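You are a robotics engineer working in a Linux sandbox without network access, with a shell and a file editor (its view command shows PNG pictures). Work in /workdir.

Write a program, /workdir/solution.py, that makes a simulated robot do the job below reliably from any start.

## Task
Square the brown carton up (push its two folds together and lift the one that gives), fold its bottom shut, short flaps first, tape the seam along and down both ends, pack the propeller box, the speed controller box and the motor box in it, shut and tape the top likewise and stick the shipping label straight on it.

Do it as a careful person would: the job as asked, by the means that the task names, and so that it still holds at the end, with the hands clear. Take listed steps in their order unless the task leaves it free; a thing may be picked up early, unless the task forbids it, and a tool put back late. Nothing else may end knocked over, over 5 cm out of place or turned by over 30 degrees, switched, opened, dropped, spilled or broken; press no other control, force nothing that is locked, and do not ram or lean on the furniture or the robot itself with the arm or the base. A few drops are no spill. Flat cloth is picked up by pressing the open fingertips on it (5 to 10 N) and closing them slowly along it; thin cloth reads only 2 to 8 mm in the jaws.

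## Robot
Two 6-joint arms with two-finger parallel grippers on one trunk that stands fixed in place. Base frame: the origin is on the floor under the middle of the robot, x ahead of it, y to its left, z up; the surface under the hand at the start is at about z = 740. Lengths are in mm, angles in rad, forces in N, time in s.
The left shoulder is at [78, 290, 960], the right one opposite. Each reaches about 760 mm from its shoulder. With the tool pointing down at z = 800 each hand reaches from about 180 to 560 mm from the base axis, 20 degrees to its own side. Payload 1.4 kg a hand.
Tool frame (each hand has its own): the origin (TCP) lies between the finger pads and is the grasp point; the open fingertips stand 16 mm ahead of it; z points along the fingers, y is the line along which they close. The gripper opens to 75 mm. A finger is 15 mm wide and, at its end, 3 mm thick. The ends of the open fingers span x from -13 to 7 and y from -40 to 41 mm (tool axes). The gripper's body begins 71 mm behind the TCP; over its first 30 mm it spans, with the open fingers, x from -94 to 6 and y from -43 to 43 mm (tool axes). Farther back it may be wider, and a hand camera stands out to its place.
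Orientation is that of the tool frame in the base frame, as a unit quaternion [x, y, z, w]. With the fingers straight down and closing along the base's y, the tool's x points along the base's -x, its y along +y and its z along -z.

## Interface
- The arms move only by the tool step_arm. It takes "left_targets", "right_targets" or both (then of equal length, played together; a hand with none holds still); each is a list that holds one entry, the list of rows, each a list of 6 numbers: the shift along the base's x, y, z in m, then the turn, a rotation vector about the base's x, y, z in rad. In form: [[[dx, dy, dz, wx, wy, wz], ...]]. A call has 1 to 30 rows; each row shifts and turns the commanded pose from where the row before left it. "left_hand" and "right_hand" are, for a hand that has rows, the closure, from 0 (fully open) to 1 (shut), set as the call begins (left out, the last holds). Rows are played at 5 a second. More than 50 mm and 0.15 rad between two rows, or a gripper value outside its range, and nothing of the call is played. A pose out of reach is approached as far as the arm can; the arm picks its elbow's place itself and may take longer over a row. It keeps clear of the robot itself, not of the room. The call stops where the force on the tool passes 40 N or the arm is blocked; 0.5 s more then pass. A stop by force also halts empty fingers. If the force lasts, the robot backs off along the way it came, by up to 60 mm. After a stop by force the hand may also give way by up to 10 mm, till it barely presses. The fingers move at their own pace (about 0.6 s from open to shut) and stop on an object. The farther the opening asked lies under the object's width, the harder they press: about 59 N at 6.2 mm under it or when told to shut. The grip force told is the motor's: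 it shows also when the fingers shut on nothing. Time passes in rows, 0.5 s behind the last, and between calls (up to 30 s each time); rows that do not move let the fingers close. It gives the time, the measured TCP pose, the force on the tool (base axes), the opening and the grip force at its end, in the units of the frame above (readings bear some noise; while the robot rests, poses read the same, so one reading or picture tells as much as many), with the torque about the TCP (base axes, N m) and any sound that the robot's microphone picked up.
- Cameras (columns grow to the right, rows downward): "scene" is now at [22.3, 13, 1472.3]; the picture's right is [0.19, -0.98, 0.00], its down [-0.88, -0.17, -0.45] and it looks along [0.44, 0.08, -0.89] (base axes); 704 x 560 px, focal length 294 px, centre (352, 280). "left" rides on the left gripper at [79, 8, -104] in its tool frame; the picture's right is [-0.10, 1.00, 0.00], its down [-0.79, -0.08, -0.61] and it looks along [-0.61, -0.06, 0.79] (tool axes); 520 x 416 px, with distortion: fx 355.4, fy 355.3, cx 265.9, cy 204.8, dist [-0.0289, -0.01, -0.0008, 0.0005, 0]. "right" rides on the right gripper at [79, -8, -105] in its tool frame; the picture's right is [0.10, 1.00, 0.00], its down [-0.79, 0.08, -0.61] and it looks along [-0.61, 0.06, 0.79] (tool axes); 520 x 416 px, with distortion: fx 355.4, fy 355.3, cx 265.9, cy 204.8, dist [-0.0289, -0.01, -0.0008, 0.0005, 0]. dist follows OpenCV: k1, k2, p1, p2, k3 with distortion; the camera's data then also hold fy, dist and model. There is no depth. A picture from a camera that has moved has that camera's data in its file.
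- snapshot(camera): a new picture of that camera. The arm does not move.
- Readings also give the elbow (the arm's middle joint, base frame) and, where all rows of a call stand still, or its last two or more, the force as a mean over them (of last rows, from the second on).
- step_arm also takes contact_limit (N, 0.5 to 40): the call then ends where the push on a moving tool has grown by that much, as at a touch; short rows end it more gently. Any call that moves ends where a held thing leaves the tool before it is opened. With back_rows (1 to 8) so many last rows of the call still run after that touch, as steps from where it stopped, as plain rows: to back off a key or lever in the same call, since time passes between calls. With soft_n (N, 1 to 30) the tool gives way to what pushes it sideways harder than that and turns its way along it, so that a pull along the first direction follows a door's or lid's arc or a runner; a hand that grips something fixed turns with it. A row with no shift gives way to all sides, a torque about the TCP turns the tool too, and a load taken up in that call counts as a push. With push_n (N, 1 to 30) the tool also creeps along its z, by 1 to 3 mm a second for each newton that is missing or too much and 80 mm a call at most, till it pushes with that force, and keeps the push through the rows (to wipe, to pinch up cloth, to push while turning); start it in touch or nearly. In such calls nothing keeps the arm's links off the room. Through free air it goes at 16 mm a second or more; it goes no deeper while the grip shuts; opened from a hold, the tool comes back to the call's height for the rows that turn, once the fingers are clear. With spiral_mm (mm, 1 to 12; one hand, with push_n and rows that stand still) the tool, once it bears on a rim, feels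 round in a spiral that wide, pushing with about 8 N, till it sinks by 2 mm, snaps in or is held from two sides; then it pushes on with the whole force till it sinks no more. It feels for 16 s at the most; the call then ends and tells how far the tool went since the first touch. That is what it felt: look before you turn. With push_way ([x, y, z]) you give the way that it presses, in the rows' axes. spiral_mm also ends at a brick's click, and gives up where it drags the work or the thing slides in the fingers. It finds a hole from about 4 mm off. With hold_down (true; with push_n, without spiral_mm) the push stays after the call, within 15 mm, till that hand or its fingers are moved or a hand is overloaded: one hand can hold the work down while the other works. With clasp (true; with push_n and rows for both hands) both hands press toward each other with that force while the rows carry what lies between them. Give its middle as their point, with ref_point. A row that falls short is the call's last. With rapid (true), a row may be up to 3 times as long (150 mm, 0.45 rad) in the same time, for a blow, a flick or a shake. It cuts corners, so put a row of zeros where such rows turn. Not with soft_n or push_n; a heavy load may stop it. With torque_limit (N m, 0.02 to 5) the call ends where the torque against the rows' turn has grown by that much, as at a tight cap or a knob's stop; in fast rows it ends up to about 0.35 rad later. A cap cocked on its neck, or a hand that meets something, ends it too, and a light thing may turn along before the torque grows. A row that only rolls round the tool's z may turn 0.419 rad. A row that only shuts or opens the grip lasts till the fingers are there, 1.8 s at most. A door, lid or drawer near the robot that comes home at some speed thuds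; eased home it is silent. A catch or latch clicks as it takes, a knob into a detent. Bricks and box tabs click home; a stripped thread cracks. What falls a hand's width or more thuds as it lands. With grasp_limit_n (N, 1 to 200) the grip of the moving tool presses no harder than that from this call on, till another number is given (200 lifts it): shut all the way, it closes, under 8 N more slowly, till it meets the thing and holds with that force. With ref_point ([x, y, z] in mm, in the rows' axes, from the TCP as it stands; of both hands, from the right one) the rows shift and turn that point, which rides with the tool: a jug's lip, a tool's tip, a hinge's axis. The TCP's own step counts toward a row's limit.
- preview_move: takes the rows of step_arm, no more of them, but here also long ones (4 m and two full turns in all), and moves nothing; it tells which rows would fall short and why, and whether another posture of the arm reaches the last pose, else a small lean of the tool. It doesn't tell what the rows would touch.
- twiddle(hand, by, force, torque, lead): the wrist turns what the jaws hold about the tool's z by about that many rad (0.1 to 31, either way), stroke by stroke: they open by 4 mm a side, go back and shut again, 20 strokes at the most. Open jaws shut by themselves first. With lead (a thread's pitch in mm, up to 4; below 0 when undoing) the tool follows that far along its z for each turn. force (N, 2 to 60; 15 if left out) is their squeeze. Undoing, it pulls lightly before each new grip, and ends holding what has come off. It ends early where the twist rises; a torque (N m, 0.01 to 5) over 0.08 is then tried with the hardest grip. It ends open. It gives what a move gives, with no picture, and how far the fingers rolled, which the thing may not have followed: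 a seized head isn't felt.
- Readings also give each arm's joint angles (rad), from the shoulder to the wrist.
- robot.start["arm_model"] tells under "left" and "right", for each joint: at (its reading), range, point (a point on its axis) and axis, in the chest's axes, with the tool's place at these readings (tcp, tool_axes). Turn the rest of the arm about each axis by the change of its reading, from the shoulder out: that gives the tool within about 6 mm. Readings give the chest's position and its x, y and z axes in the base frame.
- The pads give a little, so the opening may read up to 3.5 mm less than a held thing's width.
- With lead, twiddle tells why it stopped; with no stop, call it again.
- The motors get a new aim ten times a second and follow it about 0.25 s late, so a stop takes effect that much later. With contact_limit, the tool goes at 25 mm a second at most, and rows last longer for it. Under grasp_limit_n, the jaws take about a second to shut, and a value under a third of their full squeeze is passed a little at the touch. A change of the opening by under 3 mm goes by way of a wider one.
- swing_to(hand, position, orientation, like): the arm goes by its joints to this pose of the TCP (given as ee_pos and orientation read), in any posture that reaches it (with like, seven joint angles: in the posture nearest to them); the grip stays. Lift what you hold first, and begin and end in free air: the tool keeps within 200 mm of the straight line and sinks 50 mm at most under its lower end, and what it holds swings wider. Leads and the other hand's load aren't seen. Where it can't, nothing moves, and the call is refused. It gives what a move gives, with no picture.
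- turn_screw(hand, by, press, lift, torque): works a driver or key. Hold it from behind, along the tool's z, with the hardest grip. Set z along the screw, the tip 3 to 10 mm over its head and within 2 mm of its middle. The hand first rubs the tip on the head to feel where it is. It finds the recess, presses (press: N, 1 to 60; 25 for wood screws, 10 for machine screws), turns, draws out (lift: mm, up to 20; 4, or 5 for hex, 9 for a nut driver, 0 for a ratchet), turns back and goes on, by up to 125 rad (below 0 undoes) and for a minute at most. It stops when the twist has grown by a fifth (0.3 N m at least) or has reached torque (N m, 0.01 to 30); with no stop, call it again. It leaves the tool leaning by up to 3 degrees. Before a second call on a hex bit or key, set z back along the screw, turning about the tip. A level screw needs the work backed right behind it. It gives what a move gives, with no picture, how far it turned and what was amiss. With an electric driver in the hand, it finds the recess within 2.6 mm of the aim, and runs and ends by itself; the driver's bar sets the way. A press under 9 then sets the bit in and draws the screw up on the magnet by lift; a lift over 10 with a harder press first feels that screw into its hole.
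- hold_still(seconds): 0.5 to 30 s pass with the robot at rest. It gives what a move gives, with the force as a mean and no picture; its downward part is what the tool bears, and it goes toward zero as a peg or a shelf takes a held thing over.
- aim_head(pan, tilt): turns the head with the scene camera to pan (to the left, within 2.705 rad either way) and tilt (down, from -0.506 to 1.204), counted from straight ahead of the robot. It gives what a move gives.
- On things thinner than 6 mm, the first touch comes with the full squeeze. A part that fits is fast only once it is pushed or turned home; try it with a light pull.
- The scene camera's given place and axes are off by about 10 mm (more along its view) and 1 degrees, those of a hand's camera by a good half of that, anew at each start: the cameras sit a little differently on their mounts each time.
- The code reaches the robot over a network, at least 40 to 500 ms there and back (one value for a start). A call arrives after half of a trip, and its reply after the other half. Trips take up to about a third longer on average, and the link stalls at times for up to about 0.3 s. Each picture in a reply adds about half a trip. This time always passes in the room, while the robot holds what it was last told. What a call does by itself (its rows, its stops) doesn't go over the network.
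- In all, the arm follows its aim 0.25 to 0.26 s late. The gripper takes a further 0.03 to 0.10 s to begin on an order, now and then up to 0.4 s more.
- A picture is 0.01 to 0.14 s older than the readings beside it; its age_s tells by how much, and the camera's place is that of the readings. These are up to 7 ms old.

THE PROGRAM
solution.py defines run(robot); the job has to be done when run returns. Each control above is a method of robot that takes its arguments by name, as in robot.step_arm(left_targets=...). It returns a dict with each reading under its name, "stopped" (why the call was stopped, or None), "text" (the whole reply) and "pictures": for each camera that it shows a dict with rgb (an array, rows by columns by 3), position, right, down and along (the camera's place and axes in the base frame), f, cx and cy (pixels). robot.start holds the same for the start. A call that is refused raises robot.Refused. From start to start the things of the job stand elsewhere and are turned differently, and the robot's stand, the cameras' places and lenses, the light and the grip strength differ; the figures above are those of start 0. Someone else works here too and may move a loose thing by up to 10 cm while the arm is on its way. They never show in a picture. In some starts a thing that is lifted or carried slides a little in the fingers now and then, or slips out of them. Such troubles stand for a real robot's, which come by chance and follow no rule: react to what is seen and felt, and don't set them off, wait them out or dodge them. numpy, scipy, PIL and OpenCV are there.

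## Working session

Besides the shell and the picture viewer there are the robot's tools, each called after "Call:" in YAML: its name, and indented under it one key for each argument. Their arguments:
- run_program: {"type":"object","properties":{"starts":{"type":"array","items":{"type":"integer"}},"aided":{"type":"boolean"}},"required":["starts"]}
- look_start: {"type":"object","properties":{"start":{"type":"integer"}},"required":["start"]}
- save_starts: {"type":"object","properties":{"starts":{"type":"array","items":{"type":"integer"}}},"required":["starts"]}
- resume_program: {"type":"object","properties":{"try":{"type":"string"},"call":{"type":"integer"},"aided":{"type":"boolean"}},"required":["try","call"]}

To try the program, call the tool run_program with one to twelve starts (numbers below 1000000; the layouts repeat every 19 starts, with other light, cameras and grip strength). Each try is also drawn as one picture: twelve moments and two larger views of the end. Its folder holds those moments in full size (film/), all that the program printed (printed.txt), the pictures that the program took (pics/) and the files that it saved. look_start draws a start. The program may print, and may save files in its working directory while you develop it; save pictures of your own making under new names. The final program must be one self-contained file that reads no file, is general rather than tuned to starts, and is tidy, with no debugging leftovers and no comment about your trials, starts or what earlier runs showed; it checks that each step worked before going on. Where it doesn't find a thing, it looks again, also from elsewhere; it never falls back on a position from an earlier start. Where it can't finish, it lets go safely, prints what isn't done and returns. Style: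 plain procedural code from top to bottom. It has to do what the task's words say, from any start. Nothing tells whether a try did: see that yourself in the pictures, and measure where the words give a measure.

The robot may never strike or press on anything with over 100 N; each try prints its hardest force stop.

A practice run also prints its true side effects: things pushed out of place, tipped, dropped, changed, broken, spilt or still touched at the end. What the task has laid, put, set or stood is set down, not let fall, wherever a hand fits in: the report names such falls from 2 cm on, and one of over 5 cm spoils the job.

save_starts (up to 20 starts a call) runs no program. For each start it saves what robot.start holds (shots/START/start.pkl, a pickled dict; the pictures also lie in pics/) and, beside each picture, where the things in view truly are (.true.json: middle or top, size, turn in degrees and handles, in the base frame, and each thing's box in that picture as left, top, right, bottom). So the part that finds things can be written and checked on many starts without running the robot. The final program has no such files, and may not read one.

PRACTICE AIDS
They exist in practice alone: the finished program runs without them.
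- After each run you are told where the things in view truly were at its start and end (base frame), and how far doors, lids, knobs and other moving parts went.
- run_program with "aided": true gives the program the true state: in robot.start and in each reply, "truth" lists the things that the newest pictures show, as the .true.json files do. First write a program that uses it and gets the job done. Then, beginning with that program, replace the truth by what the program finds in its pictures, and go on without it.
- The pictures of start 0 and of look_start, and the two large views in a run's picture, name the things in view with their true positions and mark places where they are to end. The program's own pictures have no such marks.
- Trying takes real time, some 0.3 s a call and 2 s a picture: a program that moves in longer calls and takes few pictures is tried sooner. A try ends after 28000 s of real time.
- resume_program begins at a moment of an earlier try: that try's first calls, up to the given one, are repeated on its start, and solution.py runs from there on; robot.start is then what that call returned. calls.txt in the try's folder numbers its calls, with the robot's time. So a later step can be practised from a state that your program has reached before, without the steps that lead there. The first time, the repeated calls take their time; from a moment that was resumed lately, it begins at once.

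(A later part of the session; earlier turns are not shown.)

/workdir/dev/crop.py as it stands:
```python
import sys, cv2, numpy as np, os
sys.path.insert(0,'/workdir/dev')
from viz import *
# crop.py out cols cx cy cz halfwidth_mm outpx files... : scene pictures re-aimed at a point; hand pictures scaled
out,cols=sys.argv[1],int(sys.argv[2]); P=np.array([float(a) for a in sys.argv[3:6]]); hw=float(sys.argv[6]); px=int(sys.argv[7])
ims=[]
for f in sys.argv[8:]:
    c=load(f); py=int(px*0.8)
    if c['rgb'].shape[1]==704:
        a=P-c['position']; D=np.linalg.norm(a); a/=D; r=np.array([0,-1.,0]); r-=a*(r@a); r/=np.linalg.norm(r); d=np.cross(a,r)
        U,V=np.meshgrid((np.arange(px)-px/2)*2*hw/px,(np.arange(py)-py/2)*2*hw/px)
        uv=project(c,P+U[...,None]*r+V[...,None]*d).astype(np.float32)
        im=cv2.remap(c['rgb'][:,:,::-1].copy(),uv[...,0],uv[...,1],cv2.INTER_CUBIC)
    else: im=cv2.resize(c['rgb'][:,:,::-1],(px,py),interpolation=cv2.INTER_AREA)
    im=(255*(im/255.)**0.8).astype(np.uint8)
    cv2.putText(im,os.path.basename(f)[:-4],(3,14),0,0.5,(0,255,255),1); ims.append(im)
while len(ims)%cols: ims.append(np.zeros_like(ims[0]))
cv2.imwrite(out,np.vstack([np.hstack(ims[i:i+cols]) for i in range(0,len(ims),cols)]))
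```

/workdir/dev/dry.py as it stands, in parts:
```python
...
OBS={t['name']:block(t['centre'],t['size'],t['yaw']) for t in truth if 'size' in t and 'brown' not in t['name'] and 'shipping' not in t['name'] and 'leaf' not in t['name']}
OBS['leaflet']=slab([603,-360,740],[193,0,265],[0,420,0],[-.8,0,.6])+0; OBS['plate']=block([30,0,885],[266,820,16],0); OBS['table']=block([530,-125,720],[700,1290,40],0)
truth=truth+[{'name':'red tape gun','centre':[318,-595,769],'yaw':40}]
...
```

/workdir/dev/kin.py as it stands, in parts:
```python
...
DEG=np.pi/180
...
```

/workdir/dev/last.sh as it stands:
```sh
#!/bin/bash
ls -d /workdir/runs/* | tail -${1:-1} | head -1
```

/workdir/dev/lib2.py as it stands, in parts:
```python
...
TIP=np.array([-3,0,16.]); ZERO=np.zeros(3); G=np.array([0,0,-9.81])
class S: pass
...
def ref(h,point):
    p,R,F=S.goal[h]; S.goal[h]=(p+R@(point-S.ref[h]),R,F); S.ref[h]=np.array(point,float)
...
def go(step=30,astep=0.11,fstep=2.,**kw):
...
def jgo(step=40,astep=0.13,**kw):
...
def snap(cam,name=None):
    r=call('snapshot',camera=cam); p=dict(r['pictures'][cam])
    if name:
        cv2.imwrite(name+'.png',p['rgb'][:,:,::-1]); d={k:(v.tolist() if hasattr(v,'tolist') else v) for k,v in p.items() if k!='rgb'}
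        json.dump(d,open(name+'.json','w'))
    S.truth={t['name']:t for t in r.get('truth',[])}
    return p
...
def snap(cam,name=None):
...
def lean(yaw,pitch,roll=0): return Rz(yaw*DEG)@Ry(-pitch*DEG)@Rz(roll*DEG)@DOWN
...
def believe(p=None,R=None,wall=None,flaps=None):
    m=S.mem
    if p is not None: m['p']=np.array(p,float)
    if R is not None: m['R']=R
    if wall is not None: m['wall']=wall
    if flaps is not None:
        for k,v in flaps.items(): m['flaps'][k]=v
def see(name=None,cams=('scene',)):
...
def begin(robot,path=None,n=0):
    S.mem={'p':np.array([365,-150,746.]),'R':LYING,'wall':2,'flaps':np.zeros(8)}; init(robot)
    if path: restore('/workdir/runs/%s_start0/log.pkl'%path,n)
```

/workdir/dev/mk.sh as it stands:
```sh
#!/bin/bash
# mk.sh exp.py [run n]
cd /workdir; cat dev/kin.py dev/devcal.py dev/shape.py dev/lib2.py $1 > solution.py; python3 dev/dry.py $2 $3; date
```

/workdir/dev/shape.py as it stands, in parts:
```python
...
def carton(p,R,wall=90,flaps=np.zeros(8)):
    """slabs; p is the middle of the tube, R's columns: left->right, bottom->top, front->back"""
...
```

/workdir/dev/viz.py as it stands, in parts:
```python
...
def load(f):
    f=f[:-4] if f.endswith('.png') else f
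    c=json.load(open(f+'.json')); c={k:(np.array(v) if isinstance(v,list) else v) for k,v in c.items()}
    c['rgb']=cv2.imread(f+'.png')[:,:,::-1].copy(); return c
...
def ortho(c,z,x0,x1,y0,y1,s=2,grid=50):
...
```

```bash
cd /workdir; cat $(dev/last.sh)/out.txt | cut -c1-110
```

```text
  1    78  r [ 421. -220.  876.] e [-4.6  7.6 -1.6] [1.7 1.1 0.7] push [ 0.3 -0.2 -4.5] w6 
  2    80  l [420. -50. 740.] e [ 1.2 -2.3  1.9] [-0.4  0.1 -0. ] push [ 0.1  0.2 -0.2] w0 
  3    83  l [360. -10. 841.] e [-1.9  1.  -3.3] [ 0.3  0.3 -0.5] push [ 0.2 -0.3  0.1] w0 
  4    85  l [320. 100. 942.] e [ 1.1 -2.1  3.1] [ 0.3 -0.6 -0.2] push [-0.1  2.4  1.8] w0 
    C: [ 415.2 -136.5  807.8] yaw 2.3 up [-0.  0. 90.] wall 113.4 flaps 0 -0 0 0 0 -0 0 0? res 0.6
  6    87  r [ 421. -220.  876.] e [-6.3  6.6 -1.4] [1.3 1.3 0.9] push [ 0.7 -0.1 -4.3] w6 
    C: [ 415.2 -137.   808. ] yaw 2.4 up [ 0.1  0.  89.9] wall 113.0 flaps 0 -0 0 0 0 -0 0 0? res 0.5
  9   116  r [ 421. -220.  876.] e [-7.4  5.  -1.1] [1.2 1.4 0.8] push [ 0.9 -0.3 -2.2] w6 
    C: [ 415.2 -137.1  808. ] yaw 2.4 up [ 0.2  0.  89.8] wall 112.9 flaps 0 -0 0 0 0 -0 0 0? res 0.5
 11   118  r [ 421. -256.  883.] e [-1.9 -0.   1.1] [ 0.  -0.1  0.4] push [ 0.3  0.8 -1.9] w6 
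    C: [ 416.1 -158.   813.3] yaw 2.4 up [-0. -0. 90.] wall 95.2 flaps 0 -0 0 0 0 -0 0 0 res 0.4
 13   122  r [ 421. -292.  881.] e [ 0.3 -1.8  1. ] [-0.1 -0.5  0.3] push [ 0.1  1.1 -1.5] w6 
    C: [ 416.7 -176.9  812.5] yaw 2.4 up [-0. -0. 90.] wall 79.6 flaps 0 -0 0 0 0 -0? 0 0 res 0.6
 15   125  r [ 421. -327.  869.] e [-0.2 -2.2  0.4] [-0.4 -0.4  0.5] push [ 0.3  0.7 -0.6] w6 
    C: [ 417.3 -194.3  807. ] yaw 2.4 up [-0.1 -0.  89.9] wall 64.7 flaps 0 -0 0 0 0 -0? 0 0? res 0.4
 17   127  r [ 421. -343.  872.] e [-1.5 -1.8  2.1] [-0.3 -0.3  0.8] push [ 0.6  0.3 -0.3] w6 
    C: [ 417.3 -194.3  807. ] yaw 2.4 up [-0.1 -0.  89.9] wall 64.6 flaps 0 -0 0 0 0 -0? 0 0? res 0.4
 26   143  r [ 421. -178.  852.] e [ -2.9  -6.3 -17.1] [-2.2  0.6  0.5] push [-0.2  2.  -0.9] w6 
    C: [416.7 -76.  813.5] yaw 0.8 up [-0. -0. 90.] wall 84.0 flaps 0 -0 0 0 0 -0 0 0 res 0.5
 29   147  r [ 421. -178.  852.] e [ -3.4  -4.9 -16.6] [-2.   1.1  0.2] push [-0.1  1.1  0.6] w6 
    C: [416.7 -74.8 813.3] yaw 0.6 up [ 0.1 -0.  89.9] wall 83.5 flaps 0 -0 0 0 0 -0 0 0 res 0.6
 31   150  r [ 421. -209.  871.] e [-1.8 -3.6 -9.5] [-1.2  0.5  0.9] push [0.6 0.9 0.1] w6 
    C: [417.6 -87.2 810. ] yaw 1.0 up [-0.2 -0.  89.8] wall 71.7 flaps 0 -0 0 0 0 -0? 0 0 res 0.6
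 33   154  r [ 421. -244.  882.] e [-1.4 -2.3 -1.6] [-0.5 -0.   0.9] push [ 0.7  0.8 -0.6] w6 
    C: [417.9 -94.5 807.4] yaw 1.0 up [ 0.1  0.1 89.9] wall 65.2 flaps 0 -0 0 0 0 -0? 0 0 res 0.7
 35   156  r [ 421. -280.  883.] e [-0.9 -2.6  0.6] [-0.3 -0.2  0.7] push [ 0.6  1.  -0.9] w6 
    C: [417.9 -94.5 807.4] yaw 1.0 up [ 0.1  0.1 89.9] wall 65.2 flaps 0 -0 0 0 0 -0? 0 0 res 0.7
 37   159  r [ 421. -294.  891.] e [-0.8 -2.2  1.7] [-0.2 -0.1  0.4] push [ 0.6  0.7 -0.7] w6 
    C: [417.9 -94.5 807.4] yaw 1.0 up [ 0.1  0.1 89.9] wall 65.2 flaps 0 -0 0 0 0 -0? 0 0 res 0.7
 44   172  r [ 421. -178.  852.] e [ -4.4  -5.7 -18.1] [-2.3  0.9  0.4] push [-0.2  1.6 -0.3] w6 
    C: [417.9 -73.2 812.5] yaw 1.0 up [-0.  0. 90.] wall 78.5 flaps 0 -0 0 0 0 -0 0 0 res 0.5
 47   176  r [ 421. -178.  852.] e [ -4.4  -4.2 -16.1] [-1.7  1.   0.3] push [-0.2  1.   0.4] w6 
    C: [417.9 -70.9 812.3] yaw 0.9 up [ 0.   0.1 89.9] wall 78.1 flaps 0 -0 0 0 0 -0 0 0 res 0.7
 49   179  r [ 421. -209.  871.] e [-2.5 -3.4 -9.2] [-1.1  0.4  1.1] push [0.6 0.9 0.1] w6 
    C: [418.2 -82.5 808.5] yaw 0.7 up [-0.  0. 90.] wall 67.9 flaps 0 -0 0 0 0 -0? 0 0 res 0.6
 51   182  r [ 421. -244.  882.] e [-1.3 -2.2 -0.7] [-0.5 -0.4  0.8] push [ 0.5  0.8 -0.6] w6 
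    C: [418.3 -85.5 807.3] yaw 0.7 up [-0.   0.  89.9] wall 65.2 flaps 0 -0 0 0 0 -0? 0 0 res 0.5
 53   185  r [ 421. -280.  883.] e [-0.9 -2.1  1. ] [-0.1 -0.3  0.7] push [ 0.6  0.9 -1. ] w6 
    C: [418.3 -85.5 807.3] yaw 0.7 up [-0.   0.  89.9] wall 65.2 flaps 0 -0 0 0 0 -0? 0 0 res 0.5
 55   188  r [ 421. -294.  891.] e [-1.2 -2.   2.2] [-0.1 -0.2  0.7] push [ 0.7  0.7 -0.8] w6 
    C: [418.3 -85.5 807.3] yaw 0.7 up [-0.   0.  89.9] wall 65.2 flaps 0 -0 0 0 0? -0? 0 0 res 0.5
 64   204  r [ 420. -147.  815.] e [ -2.4  -5.3 -10.2] [-1.9  0.3  0.4] push [ 0.2  2.2 -2.1] w6 
    C: [418.9 -47.5 813. ] yaw 0.7 up [ 0.   0.  89.9] wall 82.3 flaps 0 -0 0 0 0 -0 0 0 res 0.5
 67   208  r [ 420. -147.  815.] e [ -3.1  -4.9 -11.7] [-1.7  0.6  0.1] push [-0.   1.5 -0.5] w6 
    C: [418.6 -46.8 812.8] yaw 0.5 up [-0. -0. 90.] wall 81.5 flaps 0 -0 0 0 0 -0 0 0 res 0.6
 69   211  r [ 421. -169.  844.] e [-3.6 -3.1 -7.6] [-0.9  0.7  1. ] push [ 0.9  1.2 -0.6] w6 
    C: [418.6 -55.5 810.4] yaw 0.4 up [ 0. -0. 90.] wall 71.9 flaps 0 -0 0 0 0 -0? 0 0 res 0.9
 71   214  r [ 421. -198.  866.] e [-2.8 -3.3 -3.7] [-0.5  0.6  1. ] push [ 1.2  1.5 -0.9] w6 
    C: [418.8 -63.2 807.4] yaw 0.5 up [ 0.1  0.  89.9] wall 65.2 flaps 0 -0 0 0 0 -0? 0 0 res 0.7
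 73   218  r [ 421. -232.  879.] e [-1.5 -2.7  0.8] [-0.2 -0.1  0.8] push [ 0.8  1.3 -1.2] w6 
    C: [418.8 -63.2 807.4] yaw 0.5 up [ 0.1  0.  89.9] wall 65.2 flaps 0 -0 0 0 0 -0? 0 0 res 0.7
 75   220  r [ 421. -242.  892.] e [-1.3 -2.   1.6] [-0.   0.   0.7] push [ 0.8  0.9 -0.9] w6 
    C: [418.8 -63.2 807.4] yaw 0.5 up [ 0.1  0.  89.9] wall 65.2 flaps 0 -0 0 0 0 -0? 0 0 res 0.7
```

```bash
cd /workdir
cat >> dev/lib2.py <<'E'
def arc(k,t,r,s,off=1.8):
    """point on the outer face of flap k (0-3 bottom, 4-7 top; front,right,back,left) at angle t, radius r, s along its hinge from the middle; and the inward push"""
    m=S.mem; f=m['flaps'].copy(); f[k]=t; V=carton(m['p'],m['R'],m['wall'],f)[4+k]
    d,u,n=[(V[i]-V[0])/np.linalg.norm(V[i]-V[0]) for i in (4,2,1)]
    return (V[0]+V[5])/2+s*d+r*u+off*n,-n
E
cat > dev/e13.py <<'E'
def run(robot):
    begin(robot,'022',40); X=S.mem['R'][:,0]; up=np.array([0,0,1.]); A=S.mem['p']-105*X-70*(np.cos(114.5*DEG)*X+np.sin(114.5*DEG)*up); L=S.goal['left'][0]
    def C(t,r=140): return A+(210+r*np.cos(t*DEG))*X+r*np.sin(t*DEG)*up
    believe(p=(A+C(90))/2,wall=90)
    go(right=(C(89),None,-1.5*X-5*up),left=(L,None,1.5*X-2*up),step=8); go(right=(None,None,-1.4*X-9*up),left=(L,)); go(left=(L-20*X+[-50,0,90],)); see('a0')
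    ref('left',TIP); 
    def Rf(t): return lean(np.interp(t,[0,60,130],[-65,-50,-30]),65,-90)
    p,n=arc(3,0,58,15); jgo(left=(p-30*n,Rf(0))); t0=0
    for top,back in ((40,0),(90,30),(130,60)):
        for t in list(range(t0,top,10))+[top]:
            p,n=arc(3,t,58,15); believe(flaps={3:t}); go(left=(p,Rf(t),n*(1.5 if t>t0 else 0)),step=8,still=2*(t==top or t%30==0),quiet=t%30 and t<top)
            if t%30==0 or t==top: see('f%d_%d'%(top,t))
        snap('left','l%d'%top)
        go(left=[(arc(3,t,58,15)[0],Rf(t)) for t in range(top,back-21,-10)],step=12,still=2); see('b%d'%top); t0=back-20; believe(flaps={3:t0})
    go(right=(C(89),)); go(right=(C(89)+40*X+40*up,),step=8,still=3); see('c')
E
dev/mk.sh dev/e13.py 022 40
```

```text
call 1 {('l', 'label feeder'): (10, 'rail')}
call 3 {('l', 'label feeder'): (5, 'rail')}
call 4 {('l', 'motor box'): (-5, 'cam'), ('l', 'table'): (8, 'cam'), ('l', 'propeller box'): (-3, 'cam'), ('l', 'plate'): (-8, 'j4')}
call 5 {('l', 'plate'): (-8, 'j4')}
call 6 {('l', 'plate'): (-7, 'j4')}
call 7 {('l', 'plate'): (-6, 'j4')}
call 11 {('l', 'plate'): (-7, 'j4')}
call 16 {('l', 'plate'): (-6, 'j4')}
call 20 {('l', 'plate'): (-7, 'j4')}
call 22 {('l', 'plate'): (-7, 'j4'), ('l', 'back bottom flap'): (2, 'rail')}
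call 23 {('l', 'plate'): (-7, 'j4'), ('l', 'back bottom flap'): (0, 'rail')}
call 25 {('l', 'plate'): (-7, 'j4')}
call 27 {('l', 'plate'): (-6, 'j4')}
call 31 {('l', 'plate'): (-7, 'j4')}
call 33 {('l', 'plate'): (-7, 'j4'), ('l', 'back bottom flap'): (2, 'rail')}
call 34 {('l', 'plate'): (-7, 'j4'), ('l', 'back bottom flap'): (0, 'rail')}
call 35 {('l', 'plate'): (-7, 'j4'), ('l', 'back bottom flap'): (-1, 'rail')}
call 36 {('l', 'plate'): (-1, 'j4'), ('l', 'back bottom flap'): (-1, 'rail')}
call 37 {('l', 'plate'): (4, 'j4'), ('l', 'back bottom flap'): (-1, 'rail'), ('l', 'left bottom flap'): (1, 'fin+1')}
call 38 {('l', 'plate'): (9, 'j4'), ('l', 'back bottom flap'): (-1, 'rail'), ('l', 'left bottom flap'): (-1, 'fin+1')}
call 40 {('l', 'plate'): (-7, 'j4')}
time 74
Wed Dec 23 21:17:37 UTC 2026
```

```bash
cd /workdir; python3 - <<'E'
import sys; sys.path.insert(0,'/workdir/dev')
from viz import *
np.set_printoptions(precision=0,suppress=True)
c=load('runs/017_start0/s0.png')
cv2.imwrite('/tmp/m.png',(255*(ortho(c,893,-200,300,-500,500,1.4,50)/255.)**.6).astype(np.uint8))
E
```

```text
(no output)
```

View /tmp/m.png

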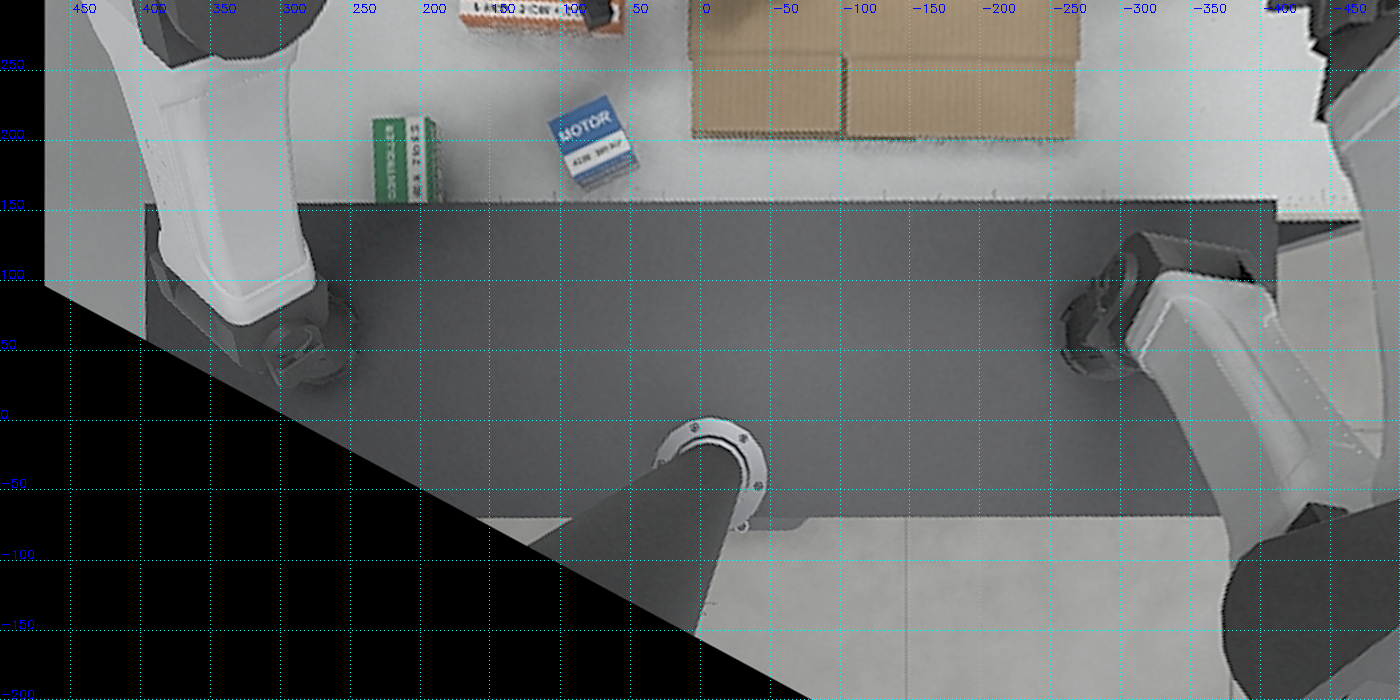

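```bash
cd /workdir; sed -i "s/block(\[30,0,885\],\[266,820,16\],0)/block([43,0,885],[226,806,16],0)/" dev/dry.py
sed -i "s/\[-65,-50,-30\]),65,-90)/[-75,-65,-42]),60,-90)/; s/(130,60)/(120,60)/; s/p,n=arc(3,0,58,15); jgo(left=(p-30\*n,Rf(0)))/p,n=arc(3,0,58,15); jgo(left=(p-30*n+[0,0,90],Rf(0))); go(left=(p-30*n,))/" dev/e13.py; dev/mk.sh dev/e13.py 022 40
```

```text
call 1 {('l', 'label feeder'): (10, 'rail')}
call 3 {('l', 'label feeder'): (5, 'rail')}
call 8 {('l', 'plate'): (9, 'j4')}
call 10 {('l', 'plate'): (10, 'j4')}
call 17 {('l', 'plate'): (9, 'j4')}
call 19 {('l', 'plate'): (10, 'j4')}
call 21 {('l', 'back bottom flap'): (2, 'rail')}
call 22 {('l', 'back bottom flap'): (-1, 'rail')}
call 26 {('l', 'plate'): (9, 'j4')}
call 28 {('l', 'plate'): (9, 'j4')}
call 30 {('l', 'plate'): (10, 'j4')}
call 32 {('l', 'back bottom flap'): (2, 'rail')}
call 33 {('l', 'back bottom flap'): (-1, 'rail')}
call 36 {('l', 'back bottom flap'): (-2, 'rail'), ('l', 'left bottom flap'): (1, 'fin+1')}
call 37 {('l', 'back bottom flap'): (-2, 'rail'), ('l', 'left bottom flap'): (-1, 'fin+1')}
call 38 {('l', 'back bottom flap'): (-2, 'rail'), ('l', 'left bottom flap'): (-2, 'fin+1')}
time 74
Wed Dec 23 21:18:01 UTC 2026
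```

Call:
resume_program:
  try: "022_start0"
  call: 40
  aided: true

```text
start 0: the program ran to its end; ended at 164 s after 58 calls; force stops 0; side effects: none; picture: runs/024_start0/film.png
truly, at the start (base frame, mm): brown carton middle [365.0, -80.0, 742.0], turned -90.0 degrees; propeller box middle [365.0, 155.0, 754.0], turned -93.0 degrees; brown carton inside top [323.0, -80.0, 813.0], turned -90.0 degrees; speed controller box middle [222.0, 278.0, 753.0], turned 2.0 degrees; motor box middle [237.0, 108.0, 761.0], turned -65.0 degrees; shipping label middle [468.0, 150.0, 815.0], turned -90.0 degrees; brown carton left bottom flap middle [285.0, -45.0, 748.0], turned to 0.0 degrees (shut 90.0, open 0.0); brown carton left wall middle [365.0, -45.0, 748.0], turned to 2.0 degrees (shut 90.0, open 0.0); brown carton front bottom flap middle [281.0, -80.0, 742.0], turned to 0.0 degrees (shut 90.0, open 0.0); brown carton left top flap middle [445.0, -45.0, 748.0], turned to 0.0 degrees (shut 90.0, open 0.0); brown carton front top flap middle [449.0, -80.0, 742.0], turned to 0.0 degrees (shut 90.0, open 0.0); brown carton back bottom flap middle [281.0, -220.0, 751.0], turned to 0.0 degrees (shut 90.0, open 0.0); brown carton back wall middle [365.0, -220.0, 751.0], turned to 178.0 degrees (shut 90.0, open 0.0); brown carton back top flap middle [449.0, -220.0, 751.0], turned to 0.0 degrees (shut 90.0, open 0.0); label feeder middle [501.0, 150.0, 777.0], turned -90.0 degrees; carton leaflet middle [699.0, -150.0, 873.0], turned -90.0 degrees
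truly, at the end (base frame, mm): brown carton middle [434.0, -167.0, 742.0], turned -96.0 degrees; propeller box middle [365.0, 155.0, 754.0], turned -93.0 degrees; speed controller box middle [222.0, 278.0, 753.0], turned 2.0 degrees; motor box middle [237.0, 108.0, 761.0], turned -65.0 degrees; shipping label middle [468.0, 150.0, 815.0], turned -90.0 degrees; brown carton left bottom flap middle [383.0, -91.0, 812.0], turned to 65.7 degrees (shut 90.0, open 0.0); brown carton front bottom flap middle [351.0, -159.0, 742.0], turned to 0.1 degrees (shut 90.0, open 0.0); brown carton left wall middle [445.0, -65.0, 814.0], turned to 87.0 degrees (shut 90.0, open 0.0); brown carton back bottom flap middle [350.0, -166.0, 885.0], turned to 0.0 degrees (shut 90.0, open 0.0); brown carton right wall middle [422.0, -277.0, 814.0], turned to 87.0 degrees (shut 90.0, open 0.0); brown carton right bottom flap middle [343.0, -269.0, 813.0], turned to -0.0 degrees (shut 90.0, open 0.0); brown carton right top flap middle [502.0, -286.0, 813.0], turned to -0.0 degrees (shut 90.0, open 0.0); brown carton back wall middle [433.0, -174.0, 885.0], turned to 93.0 degrees (shut 90.0, open 0.0); brown carton left top flap middle [524.0, -73.0, 814.0], turned to 0.0 degrees (shut 90.0, open 0.0); brown carton back top flap middle [517.0, -183.0, 885.0], turned to 0.0 degrees (shut 90.0, open 0.0); label feeder middle [501.0, 150.0, 777.0], turned -90.0 degrees
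truly, parts that move: brown carton left bottom flap turns from 90 (shut) to 0 (open) degrees: 0 at the start, 0 to 117.5 on the way, 65.7 at the end; brown carton left wall turns from 90 (shut) to 0 (open) degrees: 2 at the start, 2 to 114.5 on the way, 87 at the end; brown carton front bottom flap turns from 90 (shut) to 0 (open) degrees: 0 at the start, -1.2 to 0.1 on the way, 0.1 at the end; brown carton left top flap turns from 90 (shut) to 0 (open) degrees: 0 at the start, 0 to 0 on the way, 0 at the end; brown carton front top flap turns from 90 (shut) to 0 (open) degrees: 0 at the start, 0 to 0 on the way, 0 at the end; brown carton back bottom flap turns from 90 (shut) to 0 (open) degrees: 0 at the start, 0 to 0 on the way, 0 at the end; brown carton back wall turns from 90 (shut) to 0 (open) degrees: 178 at the start, 65.5 to 178 on the way, 93 at the end; brown carton back top flap turns from 90 (shut) to 0 (open) degrees: 0 at the start, 0 to 0 on the way, 0 at the end
```

```bash
cd /workdir; D=$(dev/last.sh); cat $D/out.txt | cut -c1-130; python3 dev/crop.py /tmp/m.png 4 380 -150 810 200 450 $D/a0.png $D/f90_60.png $D/f90_90.png $D/l90.png $D/b90.png $D/f120_120.png $D/b120.png $D/c.png
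```

```text
  1    80  l [420. -50. 740.] e [ 0.9 -2.1  1.7] [-0.4  0.2  0. ] push [ 0.1 -1.3 -2.1] w0 
  1    80  r [ 421. -271.  883.] e [-0.5  0.8  1. ] [0.5 0.1 0.3] push [ 0.3  1.5 -5.4] w6 
  2    81  l [420. -50. 740.] e [ 1.6 -1.4  1.7] [-0.4  0.2  0.1] push [ 0.1 -0.3 -0.5] w0 
  2    81  r [ 421. -271.  883.] e [0.2 1.1 1.2] [ 0.7 -0.   0.3] push [ 0.2  1.4 -9.5] w6 
  3    83  l [370. -30. 830.] e [-1.5  1.6 -1.6] [-0.   0.5  0.2] push [ 0.1 -0.7 -0.6] w0 
    C: [ 420.5 -164.1  813.6] yaw 0.2 up [-0.1 -0.1 89.9] wall 88.3 flaps 0 -0 0 0 0? -0 0 0 res 0.7
  5    90  l [318. -26. 890.] e [ 0.3  1.4 -1.2] [ 0.5 -0.   0.5] push [-1.   1.7  1.4] w0 
  6    92  l [318. -26. 800.] e [ 1.7  0.6 -1.9] [ 0.7 -0.2  0.4] push [-1.8  2.5  2.4] w0 
  7    94  l [318. -56. 799.] e [2.9 0.3 1. ] [-0.   0.1  1. ] push [-1.3  1.6  1.4] w0 
    C: [ 420.5 -164.4  813.6] yaw 0.3 up [-0.1 -0.1 89.9] wall 88.1 flaps 0 -0 0 2 0? -0 0 0 res 0.7
 11   100  l [325. -85. 798.] e [1.6 4.1 0.5] [ 0.1 -0.1  1. ] push [ 2.8 -4.9 -2.6] w0 
    C: [ 420.7 -167.2  813.4] yaw 0.3 up [-0.1  0.1 89.9] wall 85.8 flaps 0 -0 0 29 0? -0 0 0 res 0.6
 13   102  l [331. -95. 796.] e [0.7 6.5 1.9] [ 0.3 -0.4  1.3] push [ 6.6 -9.4 -6.3] w0 
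    C: [ 420.7 -167.5  813.5] yaw 0.3 up [-0.1 -0.  89.9] wall 85.7 flaps -0 -0 0 40 0? -0 0 0 res 0.5
 16   106  l [322. -39. 801.] e [-4.8  1.  -3.2] [ 0.7  0.2 -0.2] push [-0.3  2.7  1.7] w0 
    C: [ 420.7 -167.5  813.5] yaw 0.3 up [-0.1 -0.  89.9] wall 85.7 flaps 0 -0 0 20 0? -0 0 0 res 0.5
 20   111  l [318. -58. 799.] e [ 0.2 -6.2  6.3] [-1.1 -0.6 -0.7] push [-0.9  1.2  1. ] w0 
    C: [ 420.7 -167.5  813.5] yaw 0.3 up [-0.1 -0.  89.9] wall 85.7 flaps 0 -0 0 20 0? -0 0 0 res 0.5
 24   116  l [325. -87. 797.] e [ 1.6 -1.4  5.4] [-0.6 -0.7  0.4] push [ 1.9 -2.4 -1.4] w0 
    C: [ 420.8 -167.4  813.5] yaw 0.3 up [-0.1 -0.  89.9] wall 85.7 flaps 0 -0 0 37 0? -0 0 0 res 0.6
 28   122  l [ 346. -109.  795.] e [0.6 5.4 1.6] [ 0.7 -0.5  1.5] push [ 8.  -9.2 -6.3] w0 
    C: [ 426.3 -171.2  813.5] yaw -1.3 up [-0.1  0.  89.9] wall 86.7 flaps -0 -0 0 57 0? -0 0 0 res 0.8
 32   127  l [ 382. -120.  795.] e [-5.9 -1.8 -3.8] [ 0.5  1.2 -0.9] push [ 3.  -0.5  0.1] w0 
    C: [ 430.7 -171.5  813.5] yaw -3.4 up [-0.2 -0.1 89.8] wall 87.2 flaps 0 -0 0 86 0? -0 0 0 res 0.5
 35   132  l [335. -66. 799.] e [-3.4  1.9 -5. ] [ 0.9  0.3 -0.1] push [-0.3  1.5  1.2] w0 
    C: [ 431.5 -171.4  813.6] yaw -3.8 up [-0.1 -0.  89.9] wall 87.4 flaps 0 -0 0 46 0? -0 0 0 res 0.6
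 39   137  l [342. -85. 798.] e [ 3.3 -5.8  7.9] [-1.3 -0.8  0. ] push [-1.4  1.9  1.5] w0 
    C: [ 431.5 -171.4  813.6] yaw -3.8 up [-0.1 -0.  89.9] wall 87.6 flaps 0 -0 0 46 0? -0 0 0 res 0.7
 43   142  l [ 361. -108.  797.] e [-0.4 -1.5  0.8] [-0.3  0.3 -0. ] push [ 1.  -0.1  0.5] w0 
    C: [ 431.5 -171.   813.5] yaw -3.8 up [-0.  0. 90.] wall 87.6 flaps 0 -0 0 68 0? -0 0 0 res 0.6
 47   147  l [ 389. -119.  796.] e [-3.6 -2.4 -1. ] [ 0.   0.7 -0.9] push [1.5 0.6 0.7] w0 
    C: [ 432.5 -170.7  813.5] yaw -4.3 up [-0.1  0.  89.9] wall 87.7 flaps 0 -0 0 93 0? -0 0 0 res 0.7
 51   152  l [ 420. -113.  797.] e [-5.3 -6.2 -0.3] [-0.5  0.7 -1.1] push [ 2.9  0.8 -0.3] w0 
    C: [ 434.5 -170.6  813.5] yaw -5.2 up [-0.1 -0.  89.9] wall 87.7 flaps 0 -0 0 118 0? -0 0 0 res 0.7
 54   157  l [352. -91. 797.] e [-4.3  1.2 -5.7] [ 1.   0.2 -0.3] push [0.5 0.9 0.6] w0 
    C: [ 434.8 -170.5  813.5] yaw -5.5 up [ 0.   0.1 89.9] wall 87.7 flaps 0 -0 0 66 0? -0 0 0 res 0.6
 56   160  r [ 421. -271.  883.] e [ 2.8 -4.5  1.3] [ 0.2 -0.6 -0.1] push [-0.1  2.3 -2.2] w6 
 57   163  r [ 421. -311.  923.] e [-1.1 -0.9  1.3] [-0.  -0.2  0.4] push [ 0.3  0.4 -0.5] w6 
    C: [ 433.7 -171.   813.5] yaw -6.0 up [-0.  0. 90.] wall 87.0 flaps 0 -0 0 66 0? -0 0 0 res 0.6
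```

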